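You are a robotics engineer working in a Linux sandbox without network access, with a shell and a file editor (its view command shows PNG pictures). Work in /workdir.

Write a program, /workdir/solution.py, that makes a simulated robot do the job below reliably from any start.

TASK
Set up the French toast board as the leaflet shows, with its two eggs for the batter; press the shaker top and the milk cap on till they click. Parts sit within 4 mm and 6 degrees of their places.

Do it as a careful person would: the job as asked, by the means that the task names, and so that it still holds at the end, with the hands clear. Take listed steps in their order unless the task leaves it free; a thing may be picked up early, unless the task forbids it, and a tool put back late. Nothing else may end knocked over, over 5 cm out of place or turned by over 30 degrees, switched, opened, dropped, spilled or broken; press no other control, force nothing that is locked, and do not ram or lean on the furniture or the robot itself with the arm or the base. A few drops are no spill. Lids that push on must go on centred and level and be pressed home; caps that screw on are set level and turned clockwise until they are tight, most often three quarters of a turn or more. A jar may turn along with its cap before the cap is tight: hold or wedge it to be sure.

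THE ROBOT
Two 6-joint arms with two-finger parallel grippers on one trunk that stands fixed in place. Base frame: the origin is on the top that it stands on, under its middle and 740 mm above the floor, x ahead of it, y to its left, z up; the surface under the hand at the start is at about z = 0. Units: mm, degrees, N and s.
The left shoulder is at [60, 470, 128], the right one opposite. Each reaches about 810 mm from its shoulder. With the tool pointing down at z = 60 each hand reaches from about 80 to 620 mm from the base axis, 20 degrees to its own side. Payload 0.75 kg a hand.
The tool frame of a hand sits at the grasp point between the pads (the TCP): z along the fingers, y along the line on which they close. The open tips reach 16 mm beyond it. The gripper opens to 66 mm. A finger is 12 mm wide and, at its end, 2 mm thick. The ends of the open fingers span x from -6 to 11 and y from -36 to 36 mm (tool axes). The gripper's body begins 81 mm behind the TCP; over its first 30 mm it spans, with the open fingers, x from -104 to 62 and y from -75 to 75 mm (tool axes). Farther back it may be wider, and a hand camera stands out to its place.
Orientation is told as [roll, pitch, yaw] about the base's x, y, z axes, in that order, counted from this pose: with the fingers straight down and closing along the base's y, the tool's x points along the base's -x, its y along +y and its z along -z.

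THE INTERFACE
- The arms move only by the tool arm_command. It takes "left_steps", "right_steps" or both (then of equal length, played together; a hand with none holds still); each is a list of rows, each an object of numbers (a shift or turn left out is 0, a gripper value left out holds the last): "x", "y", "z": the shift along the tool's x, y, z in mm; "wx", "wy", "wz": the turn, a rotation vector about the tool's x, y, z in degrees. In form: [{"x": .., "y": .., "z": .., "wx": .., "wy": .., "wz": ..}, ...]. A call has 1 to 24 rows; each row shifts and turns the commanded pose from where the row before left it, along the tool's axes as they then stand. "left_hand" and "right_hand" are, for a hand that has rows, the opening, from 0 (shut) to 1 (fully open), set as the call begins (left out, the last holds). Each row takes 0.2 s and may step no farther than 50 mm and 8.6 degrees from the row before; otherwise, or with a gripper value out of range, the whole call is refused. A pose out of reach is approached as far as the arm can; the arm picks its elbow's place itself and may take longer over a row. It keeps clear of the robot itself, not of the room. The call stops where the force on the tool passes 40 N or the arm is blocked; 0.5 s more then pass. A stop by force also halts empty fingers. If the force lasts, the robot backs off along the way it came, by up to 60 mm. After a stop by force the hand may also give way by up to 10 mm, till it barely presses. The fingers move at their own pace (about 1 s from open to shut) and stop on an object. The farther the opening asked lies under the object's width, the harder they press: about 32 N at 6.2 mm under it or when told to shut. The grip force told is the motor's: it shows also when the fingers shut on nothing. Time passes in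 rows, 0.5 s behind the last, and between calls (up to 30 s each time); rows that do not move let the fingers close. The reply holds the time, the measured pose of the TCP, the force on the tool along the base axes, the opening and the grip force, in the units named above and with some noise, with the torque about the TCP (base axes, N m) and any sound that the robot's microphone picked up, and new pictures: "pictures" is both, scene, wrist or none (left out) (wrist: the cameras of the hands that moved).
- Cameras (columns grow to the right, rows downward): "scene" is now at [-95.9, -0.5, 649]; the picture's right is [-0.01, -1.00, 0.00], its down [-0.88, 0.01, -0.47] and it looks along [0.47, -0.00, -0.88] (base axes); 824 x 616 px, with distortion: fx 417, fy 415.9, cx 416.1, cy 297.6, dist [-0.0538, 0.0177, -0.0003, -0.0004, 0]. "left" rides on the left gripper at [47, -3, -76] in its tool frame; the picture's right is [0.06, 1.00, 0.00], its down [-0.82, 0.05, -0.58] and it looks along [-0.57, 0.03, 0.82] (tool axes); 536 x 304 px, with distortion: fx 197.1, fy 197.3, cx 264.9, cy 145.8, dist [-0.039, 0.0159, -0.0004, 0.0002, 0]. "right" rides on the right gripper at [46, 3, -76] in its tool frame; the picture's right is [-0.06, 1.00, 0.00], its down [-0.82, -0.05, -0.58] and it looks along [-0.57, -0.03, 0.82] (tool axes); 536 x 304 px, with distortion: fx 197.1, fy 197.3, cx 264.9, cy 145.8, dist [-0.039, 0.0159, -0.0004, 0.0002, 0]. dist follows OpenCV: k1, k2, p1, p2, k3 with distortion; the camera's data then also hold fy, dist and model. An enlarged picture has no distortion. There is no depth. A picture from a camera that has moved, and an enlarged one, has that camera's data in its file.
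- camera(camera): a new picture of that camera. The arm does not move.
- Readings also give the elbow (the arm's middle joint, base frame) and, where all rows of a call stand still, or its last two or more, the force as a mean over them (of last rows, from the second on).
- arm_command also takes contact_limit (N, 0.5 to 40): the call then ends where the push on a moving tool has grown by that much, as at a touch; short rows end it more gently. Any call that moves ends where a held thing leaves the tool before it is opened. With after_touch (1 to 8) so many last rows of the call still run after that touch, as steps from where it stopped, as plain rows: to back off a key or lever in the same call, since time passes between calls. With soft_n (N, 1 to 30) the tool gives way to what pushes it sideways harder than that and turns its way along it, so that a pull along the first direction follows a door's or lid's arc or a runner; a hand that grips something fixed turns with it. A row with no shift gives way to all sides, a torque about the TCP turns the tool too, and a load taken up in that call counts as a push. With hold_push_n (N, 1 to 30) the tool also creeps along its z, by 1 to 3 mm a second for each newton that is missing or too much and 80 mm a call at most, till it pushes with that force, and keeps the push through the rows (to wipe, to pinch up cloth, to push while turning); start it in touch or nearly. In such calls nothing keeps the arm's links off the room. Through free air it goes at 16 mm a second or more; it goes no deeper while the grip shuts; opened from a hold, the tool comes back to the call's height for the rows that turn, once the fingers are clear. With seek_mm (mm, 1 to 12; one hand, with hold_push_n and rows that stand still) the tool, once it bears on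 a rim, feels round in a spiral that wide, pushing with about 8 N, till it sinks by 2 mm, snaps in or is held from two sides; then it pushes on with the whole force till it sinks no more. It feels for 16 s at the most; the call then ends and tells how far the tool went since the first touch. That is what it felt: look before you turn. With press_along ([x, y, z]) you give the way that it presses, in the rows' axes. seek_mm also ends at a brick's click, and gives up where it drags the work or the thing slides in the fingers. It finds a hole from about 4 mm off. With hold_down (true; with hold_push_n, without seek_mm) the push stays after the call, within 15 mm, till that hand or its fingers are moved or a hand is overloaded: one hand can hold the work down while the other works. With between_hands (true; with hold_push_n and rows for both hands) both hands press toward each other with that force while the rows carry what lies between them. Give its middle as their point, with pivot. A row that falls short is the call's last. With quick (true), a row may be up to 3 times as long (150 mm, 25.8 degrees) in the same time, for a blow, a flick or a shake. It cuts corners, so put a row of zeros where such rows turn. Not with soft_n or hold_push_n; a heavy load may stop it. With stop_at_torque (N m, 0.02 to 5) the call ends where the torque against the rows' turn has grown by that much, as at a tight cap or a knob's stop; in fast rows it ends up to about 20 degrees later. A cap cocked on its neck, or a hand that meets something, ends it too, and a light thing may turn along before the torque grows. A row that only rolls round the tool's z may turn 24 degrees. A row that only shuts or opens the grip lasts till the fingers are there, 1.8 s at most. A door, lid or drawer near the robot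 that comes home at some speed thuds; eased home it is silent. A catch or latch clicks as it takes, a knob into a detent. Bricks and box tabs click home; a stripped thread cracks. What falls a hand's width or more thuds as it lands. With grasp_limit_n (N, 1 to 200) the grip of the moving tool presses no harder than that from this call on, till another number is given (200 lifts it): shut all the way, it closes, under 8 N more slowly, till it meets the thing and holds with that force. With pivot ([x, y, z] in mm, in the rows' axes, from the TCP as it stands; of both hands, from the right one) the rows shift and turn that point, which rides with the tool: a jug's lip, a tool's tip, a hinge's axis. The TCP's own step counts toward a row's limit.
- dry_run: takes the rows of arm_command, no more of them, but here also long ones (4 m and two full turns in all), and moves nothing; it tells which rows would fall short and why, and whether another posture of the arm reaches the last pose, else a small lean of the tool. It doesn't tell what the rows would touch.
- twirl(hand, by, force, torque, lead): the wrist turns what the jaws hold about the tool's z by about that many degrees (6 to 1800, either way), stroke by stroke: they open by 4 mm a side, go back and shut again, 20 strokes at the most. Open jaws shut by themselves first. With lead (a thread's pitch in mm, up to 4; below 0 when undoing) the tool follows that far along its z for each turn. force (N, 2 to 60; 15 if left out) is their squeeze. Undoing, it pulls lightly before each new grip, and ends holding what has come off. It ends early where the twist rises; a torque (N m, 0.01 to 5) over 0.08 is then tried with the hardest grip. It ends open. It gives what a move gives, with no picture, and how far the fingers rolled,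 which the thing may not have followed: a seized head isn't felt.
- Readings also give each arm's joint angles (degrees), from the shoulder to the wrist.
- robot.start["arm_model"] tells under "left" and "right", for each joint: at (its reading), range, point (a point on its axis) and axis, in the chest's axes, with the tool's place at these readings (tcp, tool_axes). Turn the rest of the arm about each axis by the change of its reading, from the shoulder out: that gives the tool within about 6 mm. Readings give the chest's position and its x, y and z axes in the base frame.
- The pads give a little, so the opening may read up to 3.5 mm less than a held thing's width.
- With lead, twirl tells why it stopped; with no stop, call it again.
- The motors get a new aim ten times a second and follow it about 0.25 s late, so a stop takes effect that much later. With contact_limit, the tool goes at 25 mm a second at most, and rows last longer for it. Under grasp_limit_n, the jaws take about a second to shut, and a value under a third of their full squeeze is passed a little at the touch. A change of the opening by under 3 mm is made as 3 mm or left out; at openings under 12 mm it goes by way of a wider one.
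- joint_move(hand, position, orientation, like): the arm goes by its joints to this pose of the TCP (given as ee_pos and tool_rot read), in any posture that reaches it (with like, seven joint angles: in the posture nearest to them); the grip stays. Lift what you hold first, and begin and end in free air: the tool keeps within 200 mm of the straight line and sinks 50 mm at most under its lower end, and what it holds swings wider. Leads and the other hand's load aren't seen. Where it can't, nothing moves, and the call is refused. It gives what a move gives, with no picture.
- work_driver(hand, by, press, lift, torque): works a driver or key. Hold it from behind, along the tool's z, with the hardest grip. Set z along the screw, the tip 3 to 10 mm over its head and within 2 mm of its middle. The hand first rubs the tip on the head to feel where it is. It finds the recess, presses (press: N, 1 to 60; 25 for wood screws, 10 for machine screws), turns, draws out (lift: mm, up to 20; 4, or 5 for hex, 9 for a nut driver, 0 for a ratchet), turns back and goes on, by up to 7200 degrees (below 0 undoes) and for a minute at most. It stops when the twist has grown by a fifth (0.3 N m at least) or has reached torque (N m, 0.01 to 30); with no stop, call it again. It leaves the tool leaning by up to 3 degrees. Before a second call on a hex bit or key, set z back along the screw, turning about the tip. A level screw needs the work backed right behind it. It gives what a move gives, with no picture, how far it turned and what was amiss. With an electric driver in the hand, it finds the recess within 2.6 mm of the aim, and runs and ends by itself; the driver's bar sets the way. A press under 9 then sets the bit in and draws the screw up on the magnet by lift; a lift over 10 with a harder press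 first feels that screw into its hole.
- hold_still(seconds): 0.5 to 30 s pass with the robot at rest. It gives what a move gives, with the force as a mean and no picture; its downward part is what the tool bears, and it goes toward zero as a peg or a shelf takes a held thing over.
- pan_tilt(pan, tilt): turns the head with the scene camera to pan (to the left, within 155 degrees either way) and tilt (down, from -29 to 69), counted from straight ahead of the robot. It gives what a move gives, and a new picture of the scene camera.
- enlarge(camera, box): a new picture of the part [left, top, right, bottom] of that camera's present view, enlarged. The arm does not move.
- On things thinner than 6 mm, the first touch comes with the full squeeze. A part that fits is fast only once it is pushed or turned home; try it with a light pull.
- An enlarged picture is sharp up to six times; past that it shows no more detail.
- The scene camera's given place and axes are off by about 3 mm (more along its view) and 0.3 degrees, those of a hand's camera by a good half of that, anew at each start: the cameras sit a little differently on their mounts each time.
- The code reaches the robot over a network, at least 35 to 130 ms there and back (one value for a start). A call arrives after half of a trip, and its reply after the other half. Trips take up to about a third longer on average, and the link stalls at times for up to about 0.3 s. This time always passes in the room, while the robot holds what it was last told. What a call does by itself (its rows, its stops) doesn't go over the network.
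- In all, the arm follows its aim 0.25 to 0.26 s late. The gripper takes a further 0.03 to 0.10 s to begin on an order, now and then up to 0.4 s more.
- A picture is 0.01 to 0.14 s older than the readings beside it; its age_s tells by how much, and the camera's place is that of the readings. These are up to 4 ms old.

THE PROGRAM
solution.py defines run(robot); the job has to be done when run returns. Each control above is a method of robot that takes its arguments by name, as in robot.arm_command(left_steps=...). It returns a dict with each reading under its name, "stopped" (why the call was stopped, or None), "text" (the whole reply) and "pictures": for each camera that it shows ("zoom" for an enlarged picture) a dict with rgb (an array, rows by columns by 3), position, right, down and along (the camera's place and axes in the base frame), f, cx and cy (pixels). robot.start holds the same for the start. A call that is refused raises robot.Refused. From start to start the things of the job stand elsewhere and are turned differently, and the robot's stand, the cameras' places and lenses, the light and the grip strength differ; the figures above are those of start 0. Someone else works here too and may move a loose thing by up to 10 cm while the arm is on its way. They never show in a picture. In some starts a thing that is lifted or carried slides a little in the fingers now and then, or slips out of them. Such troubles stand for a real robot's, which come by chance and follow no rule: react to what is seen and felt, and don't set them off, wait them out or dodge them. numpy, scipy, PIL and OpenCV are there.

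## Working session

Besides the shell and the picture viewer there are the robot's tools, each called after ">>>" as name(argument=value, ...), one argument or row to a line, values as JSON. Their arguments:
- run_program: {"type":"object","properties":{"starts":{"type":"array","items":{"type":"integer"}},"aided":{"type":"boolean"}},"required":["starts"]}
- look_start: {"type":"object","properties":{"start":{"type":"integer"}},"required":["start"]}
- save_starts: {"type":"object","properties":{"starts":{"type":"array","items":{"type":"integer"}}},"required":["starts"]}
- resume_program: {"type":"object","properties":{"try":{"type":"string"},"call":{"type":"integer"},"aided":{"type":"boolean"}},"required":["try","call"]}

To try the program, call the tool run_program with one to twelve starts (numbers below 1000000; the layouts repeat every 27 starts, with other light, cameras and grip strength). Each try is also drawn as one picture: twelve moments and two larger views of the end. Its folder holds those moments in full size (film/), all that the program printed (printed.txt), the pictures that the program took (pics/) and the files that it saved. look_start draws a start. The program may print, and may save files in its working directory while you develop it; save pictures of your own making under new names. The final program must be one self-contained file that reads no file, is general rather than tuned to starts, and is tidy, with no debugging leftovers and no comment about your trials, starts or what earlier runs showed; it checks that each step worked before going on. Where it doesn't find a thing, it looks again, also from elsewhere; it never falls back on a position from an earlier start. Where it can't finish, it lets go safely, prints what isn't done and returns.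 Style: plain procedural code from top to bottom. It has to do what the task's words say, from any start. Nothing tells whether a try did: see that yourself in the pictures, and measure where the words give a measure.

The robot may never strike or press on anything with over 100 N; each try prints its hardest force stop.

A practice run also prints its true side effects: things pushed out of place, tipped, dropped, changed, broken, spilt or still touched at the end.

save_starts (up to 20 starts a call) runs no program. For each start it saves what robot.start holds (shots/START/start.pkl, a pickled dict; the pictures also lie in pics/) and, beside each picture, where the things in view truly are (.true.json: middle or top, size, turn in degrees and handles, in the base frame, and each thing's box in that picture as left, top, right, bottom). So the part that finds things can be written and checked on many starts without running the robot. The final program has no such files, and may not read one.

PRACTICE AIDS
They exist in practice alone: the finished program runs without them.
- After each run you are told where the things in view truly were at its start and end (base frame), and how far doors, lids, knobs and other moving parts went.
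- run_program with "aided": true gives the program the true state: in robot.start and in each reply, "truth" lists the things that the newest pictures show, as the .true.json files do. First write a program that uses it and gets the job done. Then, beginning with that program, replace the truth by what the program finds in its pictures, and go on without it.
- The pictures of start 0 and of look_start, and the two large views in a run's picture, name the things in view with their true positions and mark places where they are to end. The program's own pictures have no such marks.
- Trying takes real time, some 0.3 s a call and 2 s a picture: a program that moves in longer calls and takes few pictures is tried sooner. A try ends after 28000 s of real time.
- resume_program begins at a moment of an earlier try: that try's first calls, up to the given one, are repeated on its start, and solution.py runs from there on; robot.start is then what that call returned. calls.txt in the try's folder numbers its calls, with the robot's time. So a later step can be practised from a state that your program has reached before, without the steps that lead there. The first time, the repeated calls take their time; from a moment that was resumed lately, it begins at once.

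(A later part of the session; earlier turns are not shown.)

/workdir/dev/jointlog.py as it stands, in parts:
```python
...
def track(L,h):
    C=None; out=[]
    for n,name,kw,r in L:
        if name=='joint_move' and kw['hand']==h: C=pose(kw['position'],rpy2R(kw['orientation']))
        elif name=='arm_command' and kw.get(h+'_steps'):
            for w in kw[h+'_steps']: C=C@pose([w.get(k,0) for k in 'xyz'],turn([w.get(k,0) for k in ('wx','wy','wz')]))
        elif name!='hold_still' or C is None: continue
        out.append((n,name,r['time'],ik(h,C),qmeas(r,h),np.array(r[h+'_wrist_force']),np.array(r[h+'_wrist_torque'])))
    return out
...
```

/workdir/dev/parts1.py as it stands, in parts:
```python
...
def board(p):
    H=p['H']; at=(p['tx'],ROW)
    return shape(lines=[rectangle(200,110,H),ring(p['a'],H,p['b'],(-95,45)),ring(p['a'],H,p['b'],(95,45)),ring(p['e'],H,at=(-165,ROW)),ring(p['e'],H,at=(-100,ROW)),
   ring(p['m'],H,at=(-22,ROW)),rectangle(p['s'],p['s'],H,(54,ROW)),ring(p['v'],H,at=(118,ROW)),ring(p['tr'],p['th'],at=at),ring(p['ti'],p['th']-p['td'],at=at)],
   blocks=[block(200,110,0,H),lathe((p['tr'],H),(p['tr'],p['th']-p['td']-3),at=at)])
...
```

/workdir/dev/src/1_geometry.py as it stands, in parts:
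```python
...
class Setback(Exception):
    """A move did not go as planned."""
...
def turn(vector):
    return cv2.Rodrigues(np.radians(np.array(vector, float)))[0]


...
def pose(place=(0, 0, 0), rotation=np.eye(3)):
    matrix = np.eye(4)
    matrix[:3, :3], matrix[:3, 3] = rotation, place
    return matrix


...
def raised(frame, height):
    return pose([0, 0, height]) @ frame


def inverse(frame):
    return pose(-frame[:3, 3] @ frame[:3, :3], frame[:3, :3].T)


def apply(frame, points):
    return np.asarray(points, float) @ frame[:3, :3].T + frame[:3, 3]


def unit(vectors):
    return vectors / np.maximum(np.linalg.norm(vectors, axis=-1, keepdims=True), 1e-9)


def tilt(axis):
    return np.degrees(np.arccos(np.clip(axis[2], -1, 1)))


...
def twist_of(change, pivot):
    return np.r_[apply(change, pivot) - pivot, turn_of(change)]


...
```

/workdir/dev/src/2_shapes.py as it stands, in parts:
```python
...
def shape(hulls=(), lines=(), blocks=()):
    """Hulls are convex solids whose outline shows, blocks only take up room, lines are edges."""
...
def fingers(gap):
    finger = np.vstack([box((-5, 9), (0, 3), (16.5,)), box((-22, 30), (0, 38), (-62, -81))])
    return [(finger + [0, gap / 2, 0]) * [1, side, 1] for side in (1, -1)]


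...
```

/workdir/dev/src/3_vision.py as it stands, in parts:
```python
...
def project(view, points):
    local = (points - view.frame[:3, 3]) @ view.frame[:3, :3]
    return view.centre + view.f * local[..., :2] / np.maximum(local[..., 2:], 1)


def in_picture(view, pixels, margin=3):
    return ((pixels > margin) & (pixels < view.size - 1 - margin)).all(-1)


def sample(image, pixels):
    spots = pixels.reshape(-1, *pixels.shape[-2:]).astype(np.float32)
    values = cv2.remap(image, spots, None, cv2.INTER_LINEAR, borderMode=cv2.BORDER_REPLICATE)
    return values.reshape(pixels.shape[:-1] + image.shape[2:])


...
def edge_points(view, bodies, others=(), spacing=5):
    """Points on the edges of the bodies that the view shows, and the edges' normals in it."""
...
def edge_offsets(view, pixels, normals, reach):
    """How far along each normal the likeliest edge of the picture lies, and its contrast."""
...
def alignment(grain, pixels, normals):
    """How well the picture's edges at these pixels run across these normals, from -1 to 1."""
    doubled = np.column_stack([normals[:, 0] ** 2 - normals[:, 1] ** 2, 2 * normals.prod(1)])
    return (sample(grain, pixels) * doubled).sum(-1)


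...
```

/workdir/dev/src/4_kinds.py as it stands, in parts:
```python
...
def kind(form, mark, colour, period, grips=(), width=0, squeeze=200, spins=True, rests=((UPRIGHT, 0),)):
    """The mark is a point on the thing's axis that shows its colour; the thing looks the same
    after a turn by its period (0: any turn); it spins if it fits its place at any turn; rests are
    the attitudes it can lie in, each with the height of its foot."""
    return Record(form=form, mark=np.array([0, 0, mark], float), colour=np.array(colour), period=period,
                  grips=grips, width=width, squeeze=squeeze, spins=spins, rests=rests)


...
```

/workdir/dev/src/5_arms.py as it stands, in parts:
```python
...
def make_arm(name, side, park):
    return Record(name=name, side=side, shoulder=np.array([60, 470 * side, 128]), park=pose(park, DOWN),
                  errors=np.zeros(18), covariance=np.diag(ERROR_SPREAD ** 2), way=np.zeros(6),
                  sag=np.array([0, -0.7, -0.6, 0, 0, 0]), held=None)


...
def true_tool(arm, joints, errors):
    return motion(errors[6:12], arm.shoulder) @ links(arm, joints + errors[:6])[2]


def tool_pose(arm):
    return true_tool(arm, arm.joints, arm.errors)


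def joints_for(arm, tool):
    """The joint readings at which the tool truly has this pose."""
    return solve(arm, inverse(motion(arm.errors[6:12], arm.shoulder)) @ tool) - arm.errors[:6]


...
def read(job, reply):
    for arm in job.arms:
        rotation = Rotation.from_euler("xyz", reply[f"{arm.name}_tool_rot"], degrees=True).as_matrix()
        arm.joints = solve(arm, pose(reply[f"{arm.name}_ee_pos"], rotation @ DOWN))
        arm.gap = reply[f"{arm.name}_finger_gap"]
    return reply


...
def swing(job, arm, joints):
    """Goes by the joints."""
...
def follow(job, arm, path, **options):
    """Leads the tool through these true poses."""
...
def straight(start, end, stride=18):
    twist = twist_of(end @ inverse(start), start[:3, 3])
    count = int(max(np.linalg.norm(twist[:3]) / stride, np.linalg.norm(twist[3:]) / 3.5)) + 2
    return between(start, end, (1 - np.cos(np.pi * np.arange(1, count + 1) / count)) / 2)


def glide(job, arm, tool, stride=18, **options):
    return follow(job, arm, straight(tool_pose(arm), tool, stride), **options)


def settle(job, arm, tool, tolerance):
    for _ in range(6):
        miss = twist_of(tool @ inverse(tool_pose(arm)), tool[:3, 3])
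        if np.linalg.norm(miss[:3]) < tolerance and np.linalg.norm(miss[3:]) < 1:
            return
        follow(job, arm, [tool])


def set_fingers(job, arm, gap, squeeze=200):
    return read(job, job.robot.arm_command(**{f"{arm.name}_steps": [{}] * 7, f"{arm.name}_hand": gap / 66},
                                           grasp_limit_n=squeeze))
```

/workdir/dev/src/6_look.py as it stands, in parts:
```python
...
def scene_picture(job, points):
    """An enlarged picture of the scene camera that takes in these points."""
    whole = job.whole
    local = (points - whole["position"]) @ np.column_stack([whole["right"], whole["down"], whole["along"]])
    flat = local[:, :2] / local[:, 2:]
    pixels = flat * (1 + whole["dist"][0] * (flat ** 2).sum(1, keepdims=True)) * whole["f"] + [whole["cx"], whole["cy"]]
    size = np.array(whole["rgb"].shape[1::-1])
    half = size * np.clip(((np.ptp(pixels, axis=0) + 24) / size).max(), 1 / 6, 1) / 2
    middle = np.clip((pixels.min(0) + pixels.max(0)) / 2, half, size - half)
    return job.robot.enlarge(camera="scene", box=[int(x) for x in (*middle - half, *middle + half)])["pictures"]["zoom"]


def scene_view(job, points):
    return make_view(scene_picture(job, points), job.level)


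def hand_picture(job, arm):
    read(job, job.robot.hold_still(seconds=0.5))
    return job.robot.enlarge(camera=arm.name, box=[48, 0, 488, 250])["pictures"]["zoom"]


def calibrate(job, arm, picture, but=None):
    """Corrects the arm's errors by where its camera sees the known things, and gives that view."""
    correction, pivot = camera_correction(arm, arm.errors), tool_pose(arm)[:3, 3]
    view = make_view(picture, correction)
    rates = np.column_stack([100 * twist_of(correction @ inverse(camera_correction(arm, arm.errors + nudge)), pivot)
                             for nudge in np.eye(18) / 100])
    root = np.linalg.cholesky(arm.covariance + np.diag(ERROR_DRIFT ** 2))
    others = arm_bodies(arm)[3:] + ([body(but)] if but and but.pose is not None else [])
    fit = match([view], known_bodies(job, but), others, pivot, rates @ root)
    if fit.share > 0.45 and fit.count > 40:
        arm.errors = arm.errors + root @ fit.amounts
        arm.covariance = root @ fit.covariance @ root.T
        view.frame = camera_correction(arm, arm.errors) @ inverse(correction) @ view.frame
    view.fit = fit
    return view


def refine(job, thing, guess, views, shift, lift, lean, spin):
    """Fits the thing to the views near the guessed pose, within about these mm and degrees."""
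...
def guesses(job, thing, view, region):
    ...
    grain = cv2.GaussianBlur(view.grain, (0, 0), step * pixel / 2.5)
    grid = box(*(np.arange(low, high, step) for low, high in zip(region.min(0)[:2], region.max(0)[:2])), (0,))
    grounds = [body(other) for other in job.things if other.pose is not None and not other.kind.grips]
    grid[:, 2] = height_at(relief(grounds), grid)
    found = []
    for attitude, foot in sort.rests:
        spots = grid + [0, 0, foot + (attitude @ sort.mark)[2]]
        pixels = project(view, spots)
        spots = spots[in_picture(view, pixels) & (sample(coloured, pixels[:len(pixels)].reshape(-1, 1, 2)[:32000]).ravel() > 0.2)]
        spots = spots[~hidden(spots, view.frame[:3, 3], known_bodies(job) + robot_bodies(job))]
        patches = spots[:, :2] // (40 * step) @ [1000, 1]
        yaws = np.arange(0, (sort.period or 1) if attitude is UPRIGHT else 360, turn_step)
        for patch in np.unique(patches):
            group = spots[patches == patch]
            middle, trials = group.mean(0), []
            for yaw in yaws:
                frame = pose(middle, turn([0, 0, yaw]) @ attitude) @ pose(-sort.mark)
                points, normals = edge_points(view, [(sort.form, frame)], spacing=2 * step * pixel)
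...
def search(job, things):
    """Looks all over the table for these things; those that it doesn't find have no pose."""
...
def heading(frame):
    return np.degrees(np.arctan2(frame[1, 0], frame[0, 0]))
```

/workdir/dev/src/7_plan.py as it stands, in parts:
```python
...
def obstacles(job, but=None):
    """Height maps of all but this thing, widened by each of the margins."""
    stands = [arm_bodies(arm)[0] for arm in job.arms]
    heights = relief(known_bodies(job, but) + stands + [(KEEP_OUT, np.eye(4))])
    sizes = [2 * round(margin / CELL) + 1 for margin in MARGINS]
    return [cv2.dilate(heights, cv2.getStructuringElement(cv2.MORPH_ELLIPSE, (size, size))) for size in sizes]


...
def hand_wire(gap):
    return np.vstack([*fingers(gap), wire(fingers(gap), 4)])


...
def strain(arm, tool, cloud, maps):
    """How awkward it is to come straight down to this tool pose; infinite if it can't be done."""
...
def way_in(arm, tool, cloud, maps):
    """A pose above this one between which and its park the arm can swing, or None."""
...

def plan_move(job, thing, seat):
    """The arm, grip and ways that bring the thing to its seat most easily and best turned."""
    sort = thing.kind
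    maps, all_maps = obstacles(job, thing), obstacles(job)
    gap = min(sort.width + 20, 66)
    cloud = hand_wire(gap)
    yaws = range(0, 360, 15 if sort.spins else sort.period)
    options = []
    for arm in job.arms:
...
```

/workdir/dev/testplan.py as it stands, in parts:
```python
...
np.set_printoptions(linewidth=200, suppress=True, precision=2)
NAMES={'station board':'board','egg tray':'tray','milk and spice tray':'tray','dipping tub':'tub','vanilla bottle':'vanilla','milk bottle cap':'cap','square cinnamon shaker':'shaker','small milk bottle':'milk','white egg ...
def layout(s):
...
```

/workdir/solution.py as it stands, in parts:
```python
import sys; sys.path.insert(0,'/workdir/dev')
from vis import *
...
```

```bash
cd /workdir/dev/src; cat > 8_act.py <<'EOF'
# Moving things

STIFFNESS = np.array([43, 265, 227, 10, 37, 10]) * 1000.0


def look_at_board(job, arm):
    """Finds the arm's errors from views of the board in several postures."""
    maps, cloud = obstacles(job), hand_wire(66)
    middle = job.board.pose[:3, 3]
    outward = np.degrees(np.arctan2(*(middle - arm.shoulder)[1::-1]))
    for swivel, slant, roll in ((0, 10, 0), (45, 25, 0), (-45, 25, 0)):
        attitude = turn([0, 0, outward + swivel]) @ turn([0, -slant, 0]) @ DOWN @ turn([0, 0, roll])
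        for distance in (150, 180, 210):
            tool = pose(middle + [0, 0, 30] - distance * attitude @ unit(np.array([-0.3, 0, 1])), attitude)
            if strain(arm, tool, cloud, maps) < np.inf and (above := way_in(arm, tool, cloud, maps)) is not None:
                swing(job, arm, joints_for(arm, above))
                calibrate(job, arm, hand_picture(job, arm))
                park(job, arm)
                break


def park(job, arm):
    swing(job, arm, joints_for(arm, arm.park))


def spot(job, arm, thing):
    """Makes sure with the hand's camera where the resting thing is."""
    view = calibrate(job, arm, hand_picture(job, arm), thing)
    if not refine(job, thing, thing.pose, [view], 3, 1, 0.3, 3):
        raise Setback(f"the {thing.name} is not where it was")


def check_hold(job, arm, thing):
    """Measures with both cameras how the thing sits in the fingers."""
    picture = hand_picture(job, arm)
    thing.pose = tool_pose(arm) @ arm.held
    scene = scene_view(job, apply(thing.pose, thing.kind.form.points))
    view = calibrate(job, arm, picture, thing)
    if not refine(job, thing, tool_pose(arm) @ arm.held, [view, scene], 2.5, 3, 3, 3 if thing.kind.period else 0.01):
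        raise Setback(f"the {thing.name} is not in the hand as it should be")
    arm.held = inverse(tool_pose(arm)) @ thing.pose


def pick(job, thing, plan):
    arm = plan.arm
    set_fingers(job, arm, plan.gap)
    swing(job, arm, joints_for(arm, plan.come))
    spot(job, arm, thing)
    glide(job, arm, raised(thing.pose @ plan.grip, 45))
    settle(job, arm, raised(thing.pose @ plan.grip, 45), 2)
    glide(job, arm, raised(thing.pose @ plan.grip, 3), 4, contact_limit=14)
    spot(job, arm, thing)
    settle(job, arm, thing.pose @ plan.grip, 1)
    arm.held = inverse(tool_pose(arm)) @ thing.pose
    set_fingers(job, arm, 0, thing.kind.squeeze)


def lower(job, arm, goal, entry):
    """Feels the way down toward the goal till the load bears; gives how far above it that is."""
    heights, sags = [], []
    while True:
        heights.append((tool_pose(arm) @ arm.held - goal)[2, 3])
        sags.append(arm.sag)
        if heights[-1] < -6 or len(heights) > 3 and heights[-4] - heights[-1] < 1.5:
            break
        stride = 2 if heights[-1] < 7 or heights[-1] > entry - 4 else 4
        follow(job, arm, [raised(goal, heights[-1] - stride) @ inverse(arm.held)])
    arm.sag = sags[-3]
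    return heights[-1]


def press(job, arm):
    """Pushes the held lid straight down, ever harder, till it clicks."""
    rest, lid = arm.sag, tool_pose(arm) @ arm.held
    rates = np.array([100 * ((true_tool(arm, arm.joints + nudge, arm.errors) @ arm.held - lid)[2, 3])
                      for nudge in np.eye(6) / 100])
    give = -np.degrees(np.degrees(rates) / STIFFNESS)
    clicked = False
    for force in range(4, 41, 4):
        arm.sag = rest + force * give
        height = (tool_pose(arm) @ arm.held - lid)[2, 3]
        reply = follow(job, arm, [raised(lid, height - 0.5) @ inverse(arm.held)])
        clicked = "click" in reply["text"]
        if clicked:
            break
    arm.sag = rest
    return clicked


def put(job, thing, plan, seat):
    arm = plan.arm
    glide(job, arm, plan.across[0], 10)
    follow(job, arm, straight(*plan.across))
    check_hold(job, arm, thing)
    glide(job, arm, raised(plan.goal, seat.entry + 14) @ inverse(arm.held), 8)
    settle(job, arm, raised(plan.goal, seat.entry + 12) @ inverse(arm.held), 2)
    check_hold(job, arm, thing)
    for _ in range(3):
        if lower(job, arm, plan.goal, seat.entry) < seat.entry - 2:
            break
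        glide(job, arm, raised(plan.goal, seat.entry + 12) @ inverse(arm.held), 8)
        check_hold(job, arm, thing)
    if seat.lid:
        seat.clicked = press(job, arm)
    follow(job, arm, [tool_pose(arm)])
    thing.pose, arm.held = tool_pose(arm) @ arm.held, None
    set_fingers(job, arm, plan.gap)
    glide(job, arm, plan.leave, 10)
    park(job, arm)


def run(robot):
    job = Record(robot=robot, level=np.eye(4),
                 arms=[make_arm("left", 1, [200, 560, 260]), make_arm("right", -1, [250, -480, 300])])
    names = ["board", "tray", "tray", "tub", "tub", "vanilla", "cap", "shaker", "milk", "egg", "egg", "fork", "top"]
    job.things = [Record(name=name, kind=KINDS[name], pose=None) for name in names]
    job.board = job.things[0]
    read(job, robot.start)
    for arm in job.arms:
        park(job, arm)
    job.whole = robot.pan_tilt(pan=0, tilt=54)["pictures"]["scene"]
    search(job, job.things)
    for arm in job.arms:
        look_at_board(job, arm)
    steps = [("tub", OVALS[0], 16, 14.3), ("tub", OVALS[1], 16, 14.3), ("egg", EGG_HOLES[0], 16, 14.3), ("egg", EGG_HOLES[1], 16, 14.3),
             ("milk", MILK_HOLE, 16, 14.3), ("cap", MILK_HOLE, 116.5, 10), ("shaker", SQUARE_HOLE, 16, 14.3), ("top", SQUARE_HOLE, 83, 12.4),
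             ("vanilla", VANILLA_HOLE, 16, 14.3), ("fork", TUBE, 24, 48)]
    done = []
    for name, at, z, entry in steps:
        seat = Record(pose=job.board.pose @ pose([*at, z]), entry=entry, lid=name in ("cap", "top"))
        if seat.lid:
            seat.pose[:2, 3] = done[-1].pose[:2, 3]
        thing = min((thing for thing in job.things if thing.name == name and not any(thing is other for other in done)),
                    key=lambda thing: np.linalg.norm((thing.pose - seat.pose)[:3, 3]))
        for attempt in range(2):
            plan = plan_move(job, thing, seat)
            try:
                pick(job, thing, plan)
                put(job, thing, plan, seat)
                refine(job, thing, plan.goal, [scene_view(job, apply(thing.pose, thing.kind.form.points))], 2, 0.3, 1, 3)
                break
            except Setback as trouble:
                print(trouble)
                arm = plan.arm
                set_fingers(job, arm, plan.gap)
                arm.held = None
                glide(job, arm, raised(tool_pose(arm), 70), 10)
                park(job, arm)
                search(job, [thing])
        done.append(thing)
EOF
python - <<'EOF'
s=open('6_look.py').read()
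s=s.replace("""        spots = spots[in_picture(view, pixels) & (sample(coloured, pixels[:len(pixels)].reshape(-1, 1, 2)[:32000]).ravel() > 0.2)]
""","""        columns, rows = np.clip(pixels.round().astype(int), 0, view.size - 1).T
        spots = spots[in_picture(view, pixels) & (coloured[rows, columns] > 0.2)]
""")
open('6_look.py','w').write(s)
EOF
cat > ../harness.py <<'EOF'


# ---- development harness ----
import sys as _sys, time as _time, pickle as _pickle
_sys.path.insert(0, '/workdir/dev')
np.set_printoptions(linewidth=220, suppress=True, precision=2)
_D = Record(out=None, job=None, n=0, t0=_time.time(), truth=[], pic=0)
def dbg(*a): print(f"[{_D.n}]", *a, file=_D.out, flush=True)
class _Log:
    def __init__(s, robot):
        s._r = robot; s.start = robot.start; s.Refused = robot.Refused; s._f = open('log.pkl', 'wb'); s._put('start', {}, robot.start)
    def _put(s, name, kw, r):
        q = dict(r); q['pictures'] = {c: {k: v for k, v in p.items() if k != 'rgb'} for c, p in r['pictures'].items()}
        _pickle.dump((_D.n, name, kw, q), s._f); s._f.flush()
        if r['pictures']: _D.truth = r.get('truth', []); _D.pic += 1
        if r.get('stopped'): dbg('STOPPED', r['stopped'])
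        for k in r:
            if 'sound' in k or 'heard' in k or 'click' in k: dbg('SOUND', k, r[k])
    def __getattr__(s, name):
        def call(**kw):
            _D.n += 1
            r = getattr(s._r, name)(**kw); s._put(name, kw, r); return r
        return call
_TN = {'board': 'station board', 'tub': 'dipping tub', 'vanilla': 'vanilla bottle', 'cap': 'milk bottle cap', 'shaker': 'square cinnamon shaker', 'milk': 'small milk bottle', 'egg': 'white egg', 'fork': 'beating fork', 'top': 'shaker top', 'tray': 'tray'}
_MID = {'board': 36, 'tub': 38.5, 'vanilla': 44.5, 'cap': 6.2, 'shaker': 39.5, 'milk': 55, 'egg': 28, 'fork': 88, 'top': 8.2, 'tray': 6}
def _truth(thing):
    c = apply(thing.pose, [0, 0, _MID[thing.name]]); ts = [t for t in _D.truth if _TN[thing.name] in t['name'] and 'centre' in t]
    if not ts: return ''
    t = min(ts, key=lambda t: np.linalg.norm(c - t['centre']))
    return f"| est-true {c - t['centre']} yaw {t.get('yaw')} tilt {t.get('tilt')} z {t.get('foot_top_z')}"
def _overlay(tag, views, bodies, others):
    ims = []
    for v in views:
        im = np.clip(v.image - 25, 0, 255).astype(np.uint8)
        P, n = edge_points(v, bodies, others, 6)
        if len(P):
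            uv = project(v, P); r, g = edge_offsets(v, uv, n, 2); ok = (np.abs(r) < 1.2) & (alignment(v.grain, uv, n) > 0.1)
            for (a, b), k in zip(uv, ok): cv2.circle(im, (int(a * 16), int(b * 16)), 14, (0, 255, 255) if k else (255, 0, 255), -1, cv2.LINE_AA, 4)
        ims.append(cv2.resize(im, (int(im.shape[1] * 400 / im.shape[0]), 400), interpolation=cv2.INTER_AREA if im.shape[0] > 400 else cv2.INTER_CUBIC))
    cv2.imwrite(f'o{_D.n:04d}_{tag}.jpg', np.hstack(ims)[..., ::-1], [1, 88])
def _wrap(name):
    def deco(f):
        g = globals()[name]; globals()[name] = lambda *a, **k: f(g, *a, **k)
    return deco
@_wrap('match')
def _(g, views, bodies, others, pivot, spread):
    f = _D.fit = g(views, bodies, others, pivot, spread)
    _overlay('cal' if spread.shape[1] > 6 else 'fit', views, [(s, getattr(f, 'change', np.eye(4)) @ T) for s, T in bodies], others)
    f.twist = spread @ f.amounts if f.count else None
    return f
@_wrap('refine')
def _(g, job, thing, guess, views, *a, **k):
    ok = g(job, thing, guess, views, *a, **k); f = _D.fit
    dbg('  refine', thing.name, len(views), 'OK' if ok else 'FAIL', f'share {f.share:.2f} n {f.count} d', f.twist, *([thing.pose[:3, 3], f'yaw {heading(thing.pose):.1f} tilt {tilt(thing.pose[:3,2]):.1f}', _truth(thing)] if ok else [guess[:3, 3]]))
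    return ok
@_wrap('calibrate')
def _(g, job, arm, *a, **k):
    v = g(job, arm, *a, **k); f = _D.fit
    dbg('  cal', arm.name, f'share {f.share:.2f} n {f.count} d', f.twist, 'off', arm.errors[:6])
    return v
@_wrap('plan_move')
def _(g, job, thing, *a, **k):
    t = _time.time(); p = g(job, thing, *a, **k)
    dbg('PLAN', thing.name, None if p is None else f"{p.arm.name} tilt {tilt(-(thing.pose @ p.grip)[:3,2]):.0f} q {joints_for(p.arm, thing.pose @ p.grip).round()} -> {joints_for(p.arm, p.goal @ p.grip).round()}", f'{_time.time()-t:.1f}s total {_time.time()-_D.t0:.0f}s pics {_D.pic}')
    _D.goal = None if p is None else p.goal
    return p
@_wrap('follow')
def _(g, job, arm, path, **k):
    r = g(job, arm, path, **k); T = tool_pose(arm)
    if arm.held is None: dbg('    go', len(path), 'miss', twist_of(T @ inverse(path[-1]), path[-1][:3, 3]), 'F', np.array(r[arm.name + '_wrist_force']))
    else: dbg('    go', len(path), 'part-goal', twist_of(T @ arm.held @ inverse(_D.goal), _D.goal[:3, 3]), 'F', np.array(r[arm.name + '_wrist_force']), 'gap', arm.gap)
    return r
@_wrap('set_fingers')
def _(g, job, arm, *a, **k):
    r = g(job, arm, *a, **k); dbg('  fingers', a, 'gap', arm.gap, 'force', r[arm.name + '_grasp_force']); return r
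@_wrap('run')
def _(g, robot):
    _D.out = open('debug.txt', 'w')
    try: g(_Log(robot))
    finally: dbg('END', f'{_time.time()-_D.t0:.0f}s pics {_D.pic}')
EOF
cat > ../build.sh <<'EOF'
#!/bin/bash
cd /workdir/dev
if [ "$1" = final ]; then cat src/[1-9]_*.py > ../solution.py; else cat src/[1-9]_*.py harness.py $2 > ../solution.py; fi
python -c "import ast;ast.parse(open('/workdir/solution.py').read())"
EOF
chmod +x ../build.sh; ../build.sh
```

```text
(no output)
```

>>> run_program(
  starts=[9],
  aided=true,
)

```text
start 9: the program crashed; ended at 329 s after 279 calls; force stops 1, the hardest at 40 N; side effects: none; picture: runs/012_start9/film.png
truly, at the start (base frame, mm): station board middle [342.0, -10.0, 36.0], turned -94.0 degrees; dipping tub middle [466.0, 332.0, 42.0], turned -95.0 degrees; dipping tub middle [447.0, -345.0, 42.0], turned -90.0 degrees; white egg middle [358.0, 387.0, 32.0], turned -95.0 degrees; white egg middle [350.0, 298.0, 32.0], turned -95.0 degrees; small milk bottle middle [329.0, -276.0, 59.0], turned -90.0 degrees; square cinnamon shaker middle [329.0, -350.0, 44.0], turned -90.0 degrees; vanilla bottle middle [328.0, -418.0, 49.0], turned -90.0 degrees; beating fork middle [275.0, 349.0, 18.0], turned 175.0 degrees; milk bottle cap middle [76.0, -302.0, 6.0], turned 109.0 degrees; shaker top middle [253.0, -262.0, 12.0], turned -129.0 degrees; french toast board leaflet middle [637.0, -6.0, 133.0], turned -89.0 degrees; milk and spice tray middle [359.0, -345.0, 6.0], turned -90.0 degrees; egg tray middle [379.0, 340.0, 8.0], turned -95.0 degrees
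truly, at the end (base frame, mm): station board middle [342.0, -10.0, 36.0], turned -94.0 degrees; dipping tub middle [395.0, 82.0, 54.0], turned -96.0 degrees; dipping tub middle [381.0, -108.0, 54.0], turned -94.0 degrees; white egg middle [283.0, 95.0, 44.0], turned -115.0 degrees; white egg middle [288.0, 160.0, 44.0], turned -97.0 degrees; small milk bottle middle [329.0, -274.0, 59.0], turned -84.0 degrees; square cinnamon shaker middle [329.0, -350.0, 44.0], turned -90.0 degrees; vanilla bottle middle [328.0, -418.0, 49.0], turned -90.0 degrees; beating fork middle [275.0, 350.0, 18.0], turned 175.0 degrees; milk bottle cap middle [329.0, -274.0, 111.0], turned 126.0 degrees; shaker top middle [252.0, -262.0, 12.0], turned -129.0 degrees; yellow napkin middle [136.0, 749.0, 24.0], its own corners [[103.0, 779.0, 1.0], [124.0, 631.0, 5.0], [165.0, 775.0, 59.0], [144.0, 873.0, -11.0]], 22% lying open; milk and spice tray middle [359.0, -345.0, 6.0], turned -90.0 degrees; egg tray middle [379.0, 340.0, 8.0], turned -95.0 degrees
the milk is not where it was
the milk is not where it was
the right arm was stopped: stopped in row 1 (right hand): the force on the tool passed its limit at 40 N (the readings are from after the stop); the commanded pose is now the measured one
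Traceback (most recent call last):
  File "solution.py", line 985, in <lambda>
    g = globals()[name]; globals()[name] = lambda *a, **k: f(g, *a, **k)
                                                           ~^^^^^^^^^^^^
  File "solution.py", line 1021, in _
    try: g(_Log(robot))
         ~^^^^^^^^^^^^^
  File "solution.py", line 928, in run
    plan = plan_move(job, thing, seat)
  File "solution.py", line 985, in <lambda>
    g = globals()[name]; globals()[name] = lambda *a, **k: f(g, *a, **k)
                                                           ~^^^^^^^^^^^^
  File "solution.py", line 1005, in _
    t = _time.time(); p = g(job, thing, *a, **k)
                          ~^^^^^^^^^^^^^^^^^^^^^
  File "solution.py", line 770, in plan_move
    first = strain(arm, thing.pose @ grip, cloud, maps)
                        ~~~~~~~~~~~^~~~~~
ValueError: matmul: Input operand 0 does not have enough dimensions (has 0, gufunc core with signature (n?,k),(k,m?)->(n?,m?) requires 1)
```

```bash
cd /workdir/runs/012_start9; wc -l ../../solution.py; ls | head -5; find . -name debug.txt; sed -n 1,75p $(find . -name debug.txt) | cut -c1-210
```

```text
1022 ../../solution.py
calls.txt
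debug.txt
film
film.png
log.pkl
./debug.txt
[7]   refine board 1 OK share 0.98 n 887 d [ 4.16 -3.26 -1.46  0.09  0.07 -1.44] [348.12 -11.21  -1.46] yaw -94.4 tilt 0.1 | est-true [ 6.17 -1.27 -1.46] yaw -94.0 tilt 0 z [0.0, 72.0]
[8]   refine tray 1 OK share 0.85 n 173 d [2.03 0.14 0.02 0.   0.   0.63] [378.03 332.14   0.02] yaw 84.6 tilt 0.0 | est-true [-0.97 -7.86 -1.98] yaw -95.0 tilt 0 z [0.0, 16.0]
[9]   refine tray 1 OK share 0.76 n 173 d [-1.6  -1.31 -0.02  0.   -0.01  0.57] [374.4  330.69   4.  ] yaw 84.6 tilt 0.0 | est-true [-4.6  -9.31  2.  ] yaw -95.0 tilt 0 z [0.0, 16.0]
[10]   refine tub 1 OK share 0.75 n 542 d [-0.17  0.18 -0.53 -0.12  0.17  0.2 ] [468.73 328.11   7.48] yaw 85.4 tilt 0.2 | est-true [ 2.84 -3.81  3.98] yaw -95.0 tilt 0 z [4.0, 81.0]
[11]   refine tub 1 OK share 0.66 n 545 d [ 1.18 -0.58  0.07 -0.04  0.07 -3.34] [ 455.13 -350.6     0.07] yaw 87.9 tilt 0.1 | est-true [ 8.18 -5.58 -3.43] yaw -90.0 tilt 0 z [4.0, 81.0]
[12]   refine vanilla 1 OK share 0.72 n 244 d [-1.7   1.71  0.03  0.07  0.01 -0.2 ] [ 335.28 -423.19    0.03] yaw 89.8 tilt 0.1 | est-true [ 7.29 -5.24 -4.47] yaw -90.0 tilt 0 z [4.0, 93.0]
[13]   refine cap 1 OK share 0.95 n 222 d [ 1.48 -1.45 -0.01  0.02  0.01  1.  ] [  80.48 -303.44   -0.01] yaw 1.0 tilt 0.0 | est-true [ 4.48 -1.44  0.19] yaw 109.0 tilt 0 z [0.0, 13.0]
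[14]   refine shaker 1 OK share 0.71 n 426 d [-1.07  1.42  0.11  0.08  0.06 -0.35] [ 335.85 -354.48    0.11] yaw -0.4 tilt 0.1 | est-true [ 6.89 -4.54 -4.39] yaw -90.0 tilt 0 z [4.0, 83.0]
[15]   refine milk 1 OK share 0.65 n 344 d [-3.52  1.17  0.07  0.03  0.05 -7.31] [ 336.41 -279.78    0.07] yaw 112.7 tilt 0.1 | est-true [ 7.45 -3.81 -3.93] yaw -90.0 tilt 0 z [4.0, 114.0]
[16]   refine egg 1 OK share 0.99 n 104 d [-1.58 -0.56 -0.14  0.01 -0.02  0.11] [353.43 294.45   7.85] yaw 0.1 tilt 0.0 | est-true [ 3.42 -3.56  3.85] yaw -95.0 tilt 0 z [4.0, 60.0]
[17]   refine egg 1 OK share 0.97 n 105 d [-2.21 -1.6  -0.15  0.01 -0.02  0.35] [361.8  383.41   7.85] yaw 0.3 tilt 0.0 | est-true [ 3.79 -3.59  3.85] yaw -95.0 tilt 0 z [4.0, 60.0]
[18]   refine fork 1 OK share 0.67 n 418 d [ 1.62 -1.11  0.04  0.04  0.   -2.27] [291.71 437.71  15.36] yaw 90.6 tilt 90.0 | est-true [ 8.7   1.07 -2.7 ] yaw 175.0 tilt 90 z [9.0, 28.0]
[19]   refine top 1 OK share 0.85 n 180 d [ 0.18 -2.09  0.14 -0.04 -0.05 -0.53] [ 259.19 -265.1     0.14] yaw -0.5 tilt 0.1 | est-true [ 6.18 -3.1  -3.66] yaw -129.0 tilt 0 z [4.0, 21.0]
[22]   cal left share 0.87 n 393 d [-1.85  3.81 -1.34  1.26 -0.75  0.83] off [-0.39  0.02 -0.2   1.46 -0.51 -1.17]
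[26]   cal left share 0.87 n 433 d [-3.43 -4.11  0.37 -0.55 -0.81 -0.09] off [-0.84 -0.26  0.23  2.41 -0.25 -1.88]
[30]   cal left share 0.90 n 394 d [-1.03  1.04 -0.77  0.21  0.01  0.06] off [-0.83 -0.24  0.08  2.56 -0.18 -1.94]
[34]   cal right share 0.86 n 353 d [-5.15  3.27 -2.33 -0.33  0.07  0.82] off [-0.66 -0.19 -0.11  0.09 -0.01  0.12]
[38]   cal right share 0.81 n 377 d [-0.4  -0.73  0.91  0.21  0.09  0.05] off [-0.38 -0.14 -0.1  -0.12 -0.18  0.44]
[42]   cal right share 0.88 n 460 d [ 0.3  -0.06 -0.34 -0.16 -0.03 -0.05] off [-0.29 -0.17 -0.11 -0.13 -0.26  0.53]
[43] PLAN tub left tilt 14 q [ 28.   6. 116. -12.  47. -51.] -> [ 61.  27.  83. -16.  65. -19.] 0.4s total 76s pics 24
[44]   fingers (32,) gap 32.0 force 0.0
[47]   cal left share 0.50 n 172 d [-0.56  0.01  0.34 -0.01  0.05  0.02] off [-0.74 -0.22  0.05  2.53 -0.18 -1.85]
[47]   refine tub 1 OK share 0.95 n 153 d [ 2.71  2.52 -0.85  0.    0.1   1.51] [471.38 330.63   6.64] yaw 86.9 tilt 0.3 | est-true [ 5.56 -1.29  3.14] yaw -95.0 tilt 0 z [4.0, 81.0]
[48]     go 3 miss [ 0.95 -1.12  1.34  0.05 -0.44 -0.33] F [0.4 0.4 1.1]
[49]     go 12 miss [ 0.91  0.17  0.3  -0.18  0.05  0.28] F [-0.3  0.   1.7]
[51]   cal left share 0.38 n 52 d [ 0.11  0.02  0.08 -0.01 -0.01  0.01] off [-0.74 -0.22  0.05  2.53 -0.18 -1.85]
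[51]   refine tub 1 OK share 0.89 n 166 d [ 0.24  0.42  0.01  0.02  0.03 -0.86] [471.6  331.07   6.65] yaw 86.0 tilt 0.3 | est-true [ 5.8  -0.87  3.15] yaw -95.0 tilt 0 z [4.0, 81.0]
[52]     go 1 miss [-0.27 -0.27  0.07  0.09 -0.02 -0.43] F [-0.8 -0.3  1.6]
[53]   fingers (0, 200) gap 1.2 force 33.2
[54]     go 5 part-goal [ 66.91 249.96  19.68   0.22   0.42   0.43] F [-0.1  0.  -2.4] gap 1.2
[55]     go 16 part-goal [ 0.12  2.23 46.07 -0.03  0.36  0.5 ] F [-1.7  3.9 -0.5] gap 1.2
[58]   cal left share 0.83 n 119 d [-0.19 -0.24  0.55 -0.06 -0.03 -0.04] off [-0.76 -0.16  0.05  2.53 -0.16 -1.85]
[58]   refine tub 2 OK share 0.74 n 307 d [-0.55 -1.13 -2.3  -0.92 -0.15  0.7 ] [399.93  80.5   59.62] yaw 86.8 tilt 0.9 | est-true [ 5.09 -0.91  1.11] yaw -95.0 tilt 2 z [55.0, 138.0]
[59]     go 3 part-goal [-0.85 -2.53 31.53 -0.36 -0.13  0.1 ] F [ 1.4 -0.6  0.1] gap 1.2
[60]     go 1 part-goal [-1.05 -1.39 25.79  0.03 -0.11 -0.37] F [-0.5 -0.9  1.3] gap 1.2
[63]   cal left share 0.83 n 115 d [ 0.09 -0.02  0.12 -0.   -0.01  0.01] off [-0.76 -0.15  0.05  2.54 -0.17 -1.85]
[63]   refine tub 2 OK share 0.89 n 265 d [-0.69 -1.54  0.75 -1.5  -0.33  0.41] [398.8   76.53  42.03] yaw 85.6 tilt 1.4 | est-true [ 4.51 -2.56  1.52] yaw -96.0 tilt 1 z [39.0, 119.0]
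[64]     go 1 part-goal [-1.05  0.83 22.53  0.19  0.1  -0.12] F [-2.4  4.4 -1.2] gap 1.2
[65]     go 1 part-goal [-0.02  1.53 19.28  0.38  0.21  0.09] F [-1.2  3.7 -1.1] gap 1.2
[66]     go 1 part-goal [ 1.87 -1.63 17.86 -0.49 -0.17  0.13] F [ 2.9 -4.   0. ] gap 1.2
[67]     go 1 part-goal [ 0.74  1.6  17.03  0.2  -0.01  0.12] F [ 0.9 -1.5 -0.2] gap 1.2
[68]     go 1 part-goal [ 0.02  1.11 16.03  0.21 -0.01  0.22] F [ 0.7  0.8 -0.1] gap 1.2
[69]     go 1 part-goal [-0.26 -2.82 13.48 -0.39 -0.16 -0.14] F [ 0.4 -0.9  0.6] gap 1.2
[70]     go 1 part-goal [-1.74 -0.14 11.24  0.17  0.37 -0.33] F [-0.6  1.3  0.7] gap 1.2
[71]     go 1 part-goal [ 1.   -0.3   9.93 -0.2  -0.06 -0.02] F [-0.4 -1.   0.9] gap 1.2
[72]     go 1 part-goal [-0.46 -0.08  6.85 -0.19  0.04  0.21] F [-1.4 -1.2  1.3] gap 1.2
[73]     go 1 part-goal [-0.3  -1.13  4.31 -0.07 -0.26 -0.29] F [-0.4  0.1  1.7] gap 1.2
[74]     go 1 part-goal [-1.13 -1.21  2.25  0.12 -0.15 -0.28] F [-1.7 -0.1  3. ] gap 1.2
[75]     go 1 part-goal [-1.71 -1.12  1.62 -0.1   0.24  0.04] F [-1.3 -0.2  6.7] gap 1.2
[76]     go 1 part-goal [-1.59 -1.22  1.62 -0.2   0.23  0.04] F [-3.4 -0.9  8.2] gap 1.2
[77]     go 1 part-goal [-1.29 -1.27  1.94 -0.17 -0.06  0.13] F [-4.2 -0.4  7.8] gap 1.2
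[78]     go 1 part-goal [-1.19 -1.37  1.94 -0.17 -0.06  0.13] F [-3.7  0.4  3.9] gap 1.2
[79]   fingers (32,) gap 32.0 force 0.0
[80]     go 8 miss [ 5.17  5.09 -6.6   0.93  0.3   0.53] F [ 0.9 -0.7 -2.6]
[82]   refine tub 1 OK share 0.84 n 503 d [-0.3  -0.24  0.01 -0.74  0.11 -1.76] [399.96  79.33  16.01] yaw 83.8 tilt 0.7 | est-true [ 5.04 -2.17  0.51] yaw -96.0 tilt 0 z [16.0, 93.0]
[82] PLAN tub right tilt 15 q [ 15.   0. 125.   0.  41. -92.] -> [ 55.  13. 104. -12.  53. -42.] 0.4s total 115s pics 31
[83]   fingers (32,) gap 32.0 force 0.0
[86]   cal right share 0.65 n 248 d [-4.06  2.33 -0.43  0.09  0.2  -0.15] off [ 0.02  0.33 -0.84 -0.29 -0.12  0.78]
[86]   refine tub 1 OK share 0.76 n 170 d [ 0.27  2.07  0.45 -0.06 -0.02  3.06] [ 455.42 -348.57    0.52] yaw 91.0 tilt 0.1 | est-true [ 8.45 -3.5  -2.98] yaw -90.0 tilt 0 z [4.0, 81.0]
[87]     go 3 miss [ 0.32  0.61 -0.35 -0.24 -0.01 -0.12] F [ 0.4 -0.4  1.8]
[88]     go 12 miss [-0.12 -0.34 -0.27 -0.01 -0.03  0.42] F [0.  0.9 2.2]
[90]   cal right share 0.52 n 143 d [-0.84  0.14 -0.08  0.    0.06 -0.05] off [ 0.02  0.35 -0.94 -0.32 -0.09  0.74]
[90]   refine tub 1 OK share 0.68 n 184 d [ 0.46 -1.55  0.62 -0.11  0.01  2.47] [ 455.88 -350.19    1.14] yaw 93.4 tilt 0.2 | est-true [ 8.91 -5.04 -2.36] yaw -90.0 tilt 0 z [4.0, 81.0]
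[91]     go 1 miss [-0.85  1.15 -0.23 -0.01  0.08  0.1 ] F [-1.9  0.4  1.6]
[92]     go 1 miss [-0.14 -0.59 -0.84  0.08  0.12  0.1 ] F [-1.8 -0.4  0.3]
[93]     go 1 miss [ 0.25 -1.16 -0.03 -0.45  0.12 -0.51] F [-0.3 -0.2 -2.5]
[94]     go 1 miss [ 0.74  1.25  0.49  0.22 -0.48 -0.1 ] F [1.7 1.  0.7]
[95]     go 1 miss [-1.65  0.42 -0.24  0.03  0.21  0.7 ] F [-2.3  0.3 -0.6]
[96]     go 1 miss [ 0.24  0.22  0.58  0.16 -0.07 -0.2 ] F [-2.7  0.   0.1]
[97]   fingers (0, 200) gap 1.2 force 33.7
[98]     go 10 part-goal [  69.72 -242.57   72.48   -0.29    0.53    2.39] F [ 0.   1.  -1.5] gap 1.2
[99]     go 16 part-goal [-1.2  -1.71 67.8  -0.09  0.35  0.19] F [-2.1 -3.1 -1.2] gap 1.2
[102]   cal right share 0.90 n 168 d [ 1.43 -0.46  0.43 -0.03 -0.21  0.03] off [ 0.09  0.55 -1.17 -0.14  0.02  0.78]
[102]   refine tub 2 OK share 0.72 n 353 d [-0.67 -1.74  3.99  2.52  1.   -6.55] [ 381.95 -111.04   87.41] yaw 79.1 tilt 2.9 | est-true [ 3.9  -0.76  0.86] yaw -103.0 tilt 2 z [84.0, 165.0]
[103]     go 7 part-goal [ 0.76  2.99 30.3   0.31 -0.3  -0.15] F [0.4 0.7 0. ] gap 1.2
```

```bash
cd /workdir; ls; ls dev dev/src; wc -l dev/src/*.py dev/harness.py; cat dev/build.sh
```

```text
dev
pics
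runs
shots
solution.py
start0
dev:
__pycache__
a.png
addtray.py
b.png
base.py
build.sh
bundle.pkl
bundle.py
bundle0.pkl
cols.py
diag.py
errmodel.py
fitboard.py
grip0.py
harness.py
jointlog.py
models.py
parts0.py
parts1.py
plot.py
rect.py
sheet.py
sheet0.png
sheet1.png
sheet2.png
show_b.py
src
testfind.py
testplan.py
vis.py
wrist.pkl
wristfit.py

dev/src:
1_geometry.py
2_shapes.py
3_vision.py
4_kinds.py
5_arms.py
6_look.py
7_plan.py
8_act.py
   75 dev/src/1_geometry.py
   93 dev/src/2_shapes.py
  158 dev/src/3_vision.py
   66 dev/src/4_kinds.py
  131 dev/src/5_arms.py
  128 dev/src/6_look.py
  141 dev/src/7_plan.py
  150 dev/src/8_act.py
   80 dev/harness.py
 1022 total
#!/bin/bash
cd /workdir/dev
if [ "$1" = final ]; then cat src/[1-9]_*.py > ../solution.py; else cat src/[1-9]_*.py harness.py $2 > ../solution.py; fi
python -c "import ast;ast.parse(open('/workdir/solution.py').read())"
```

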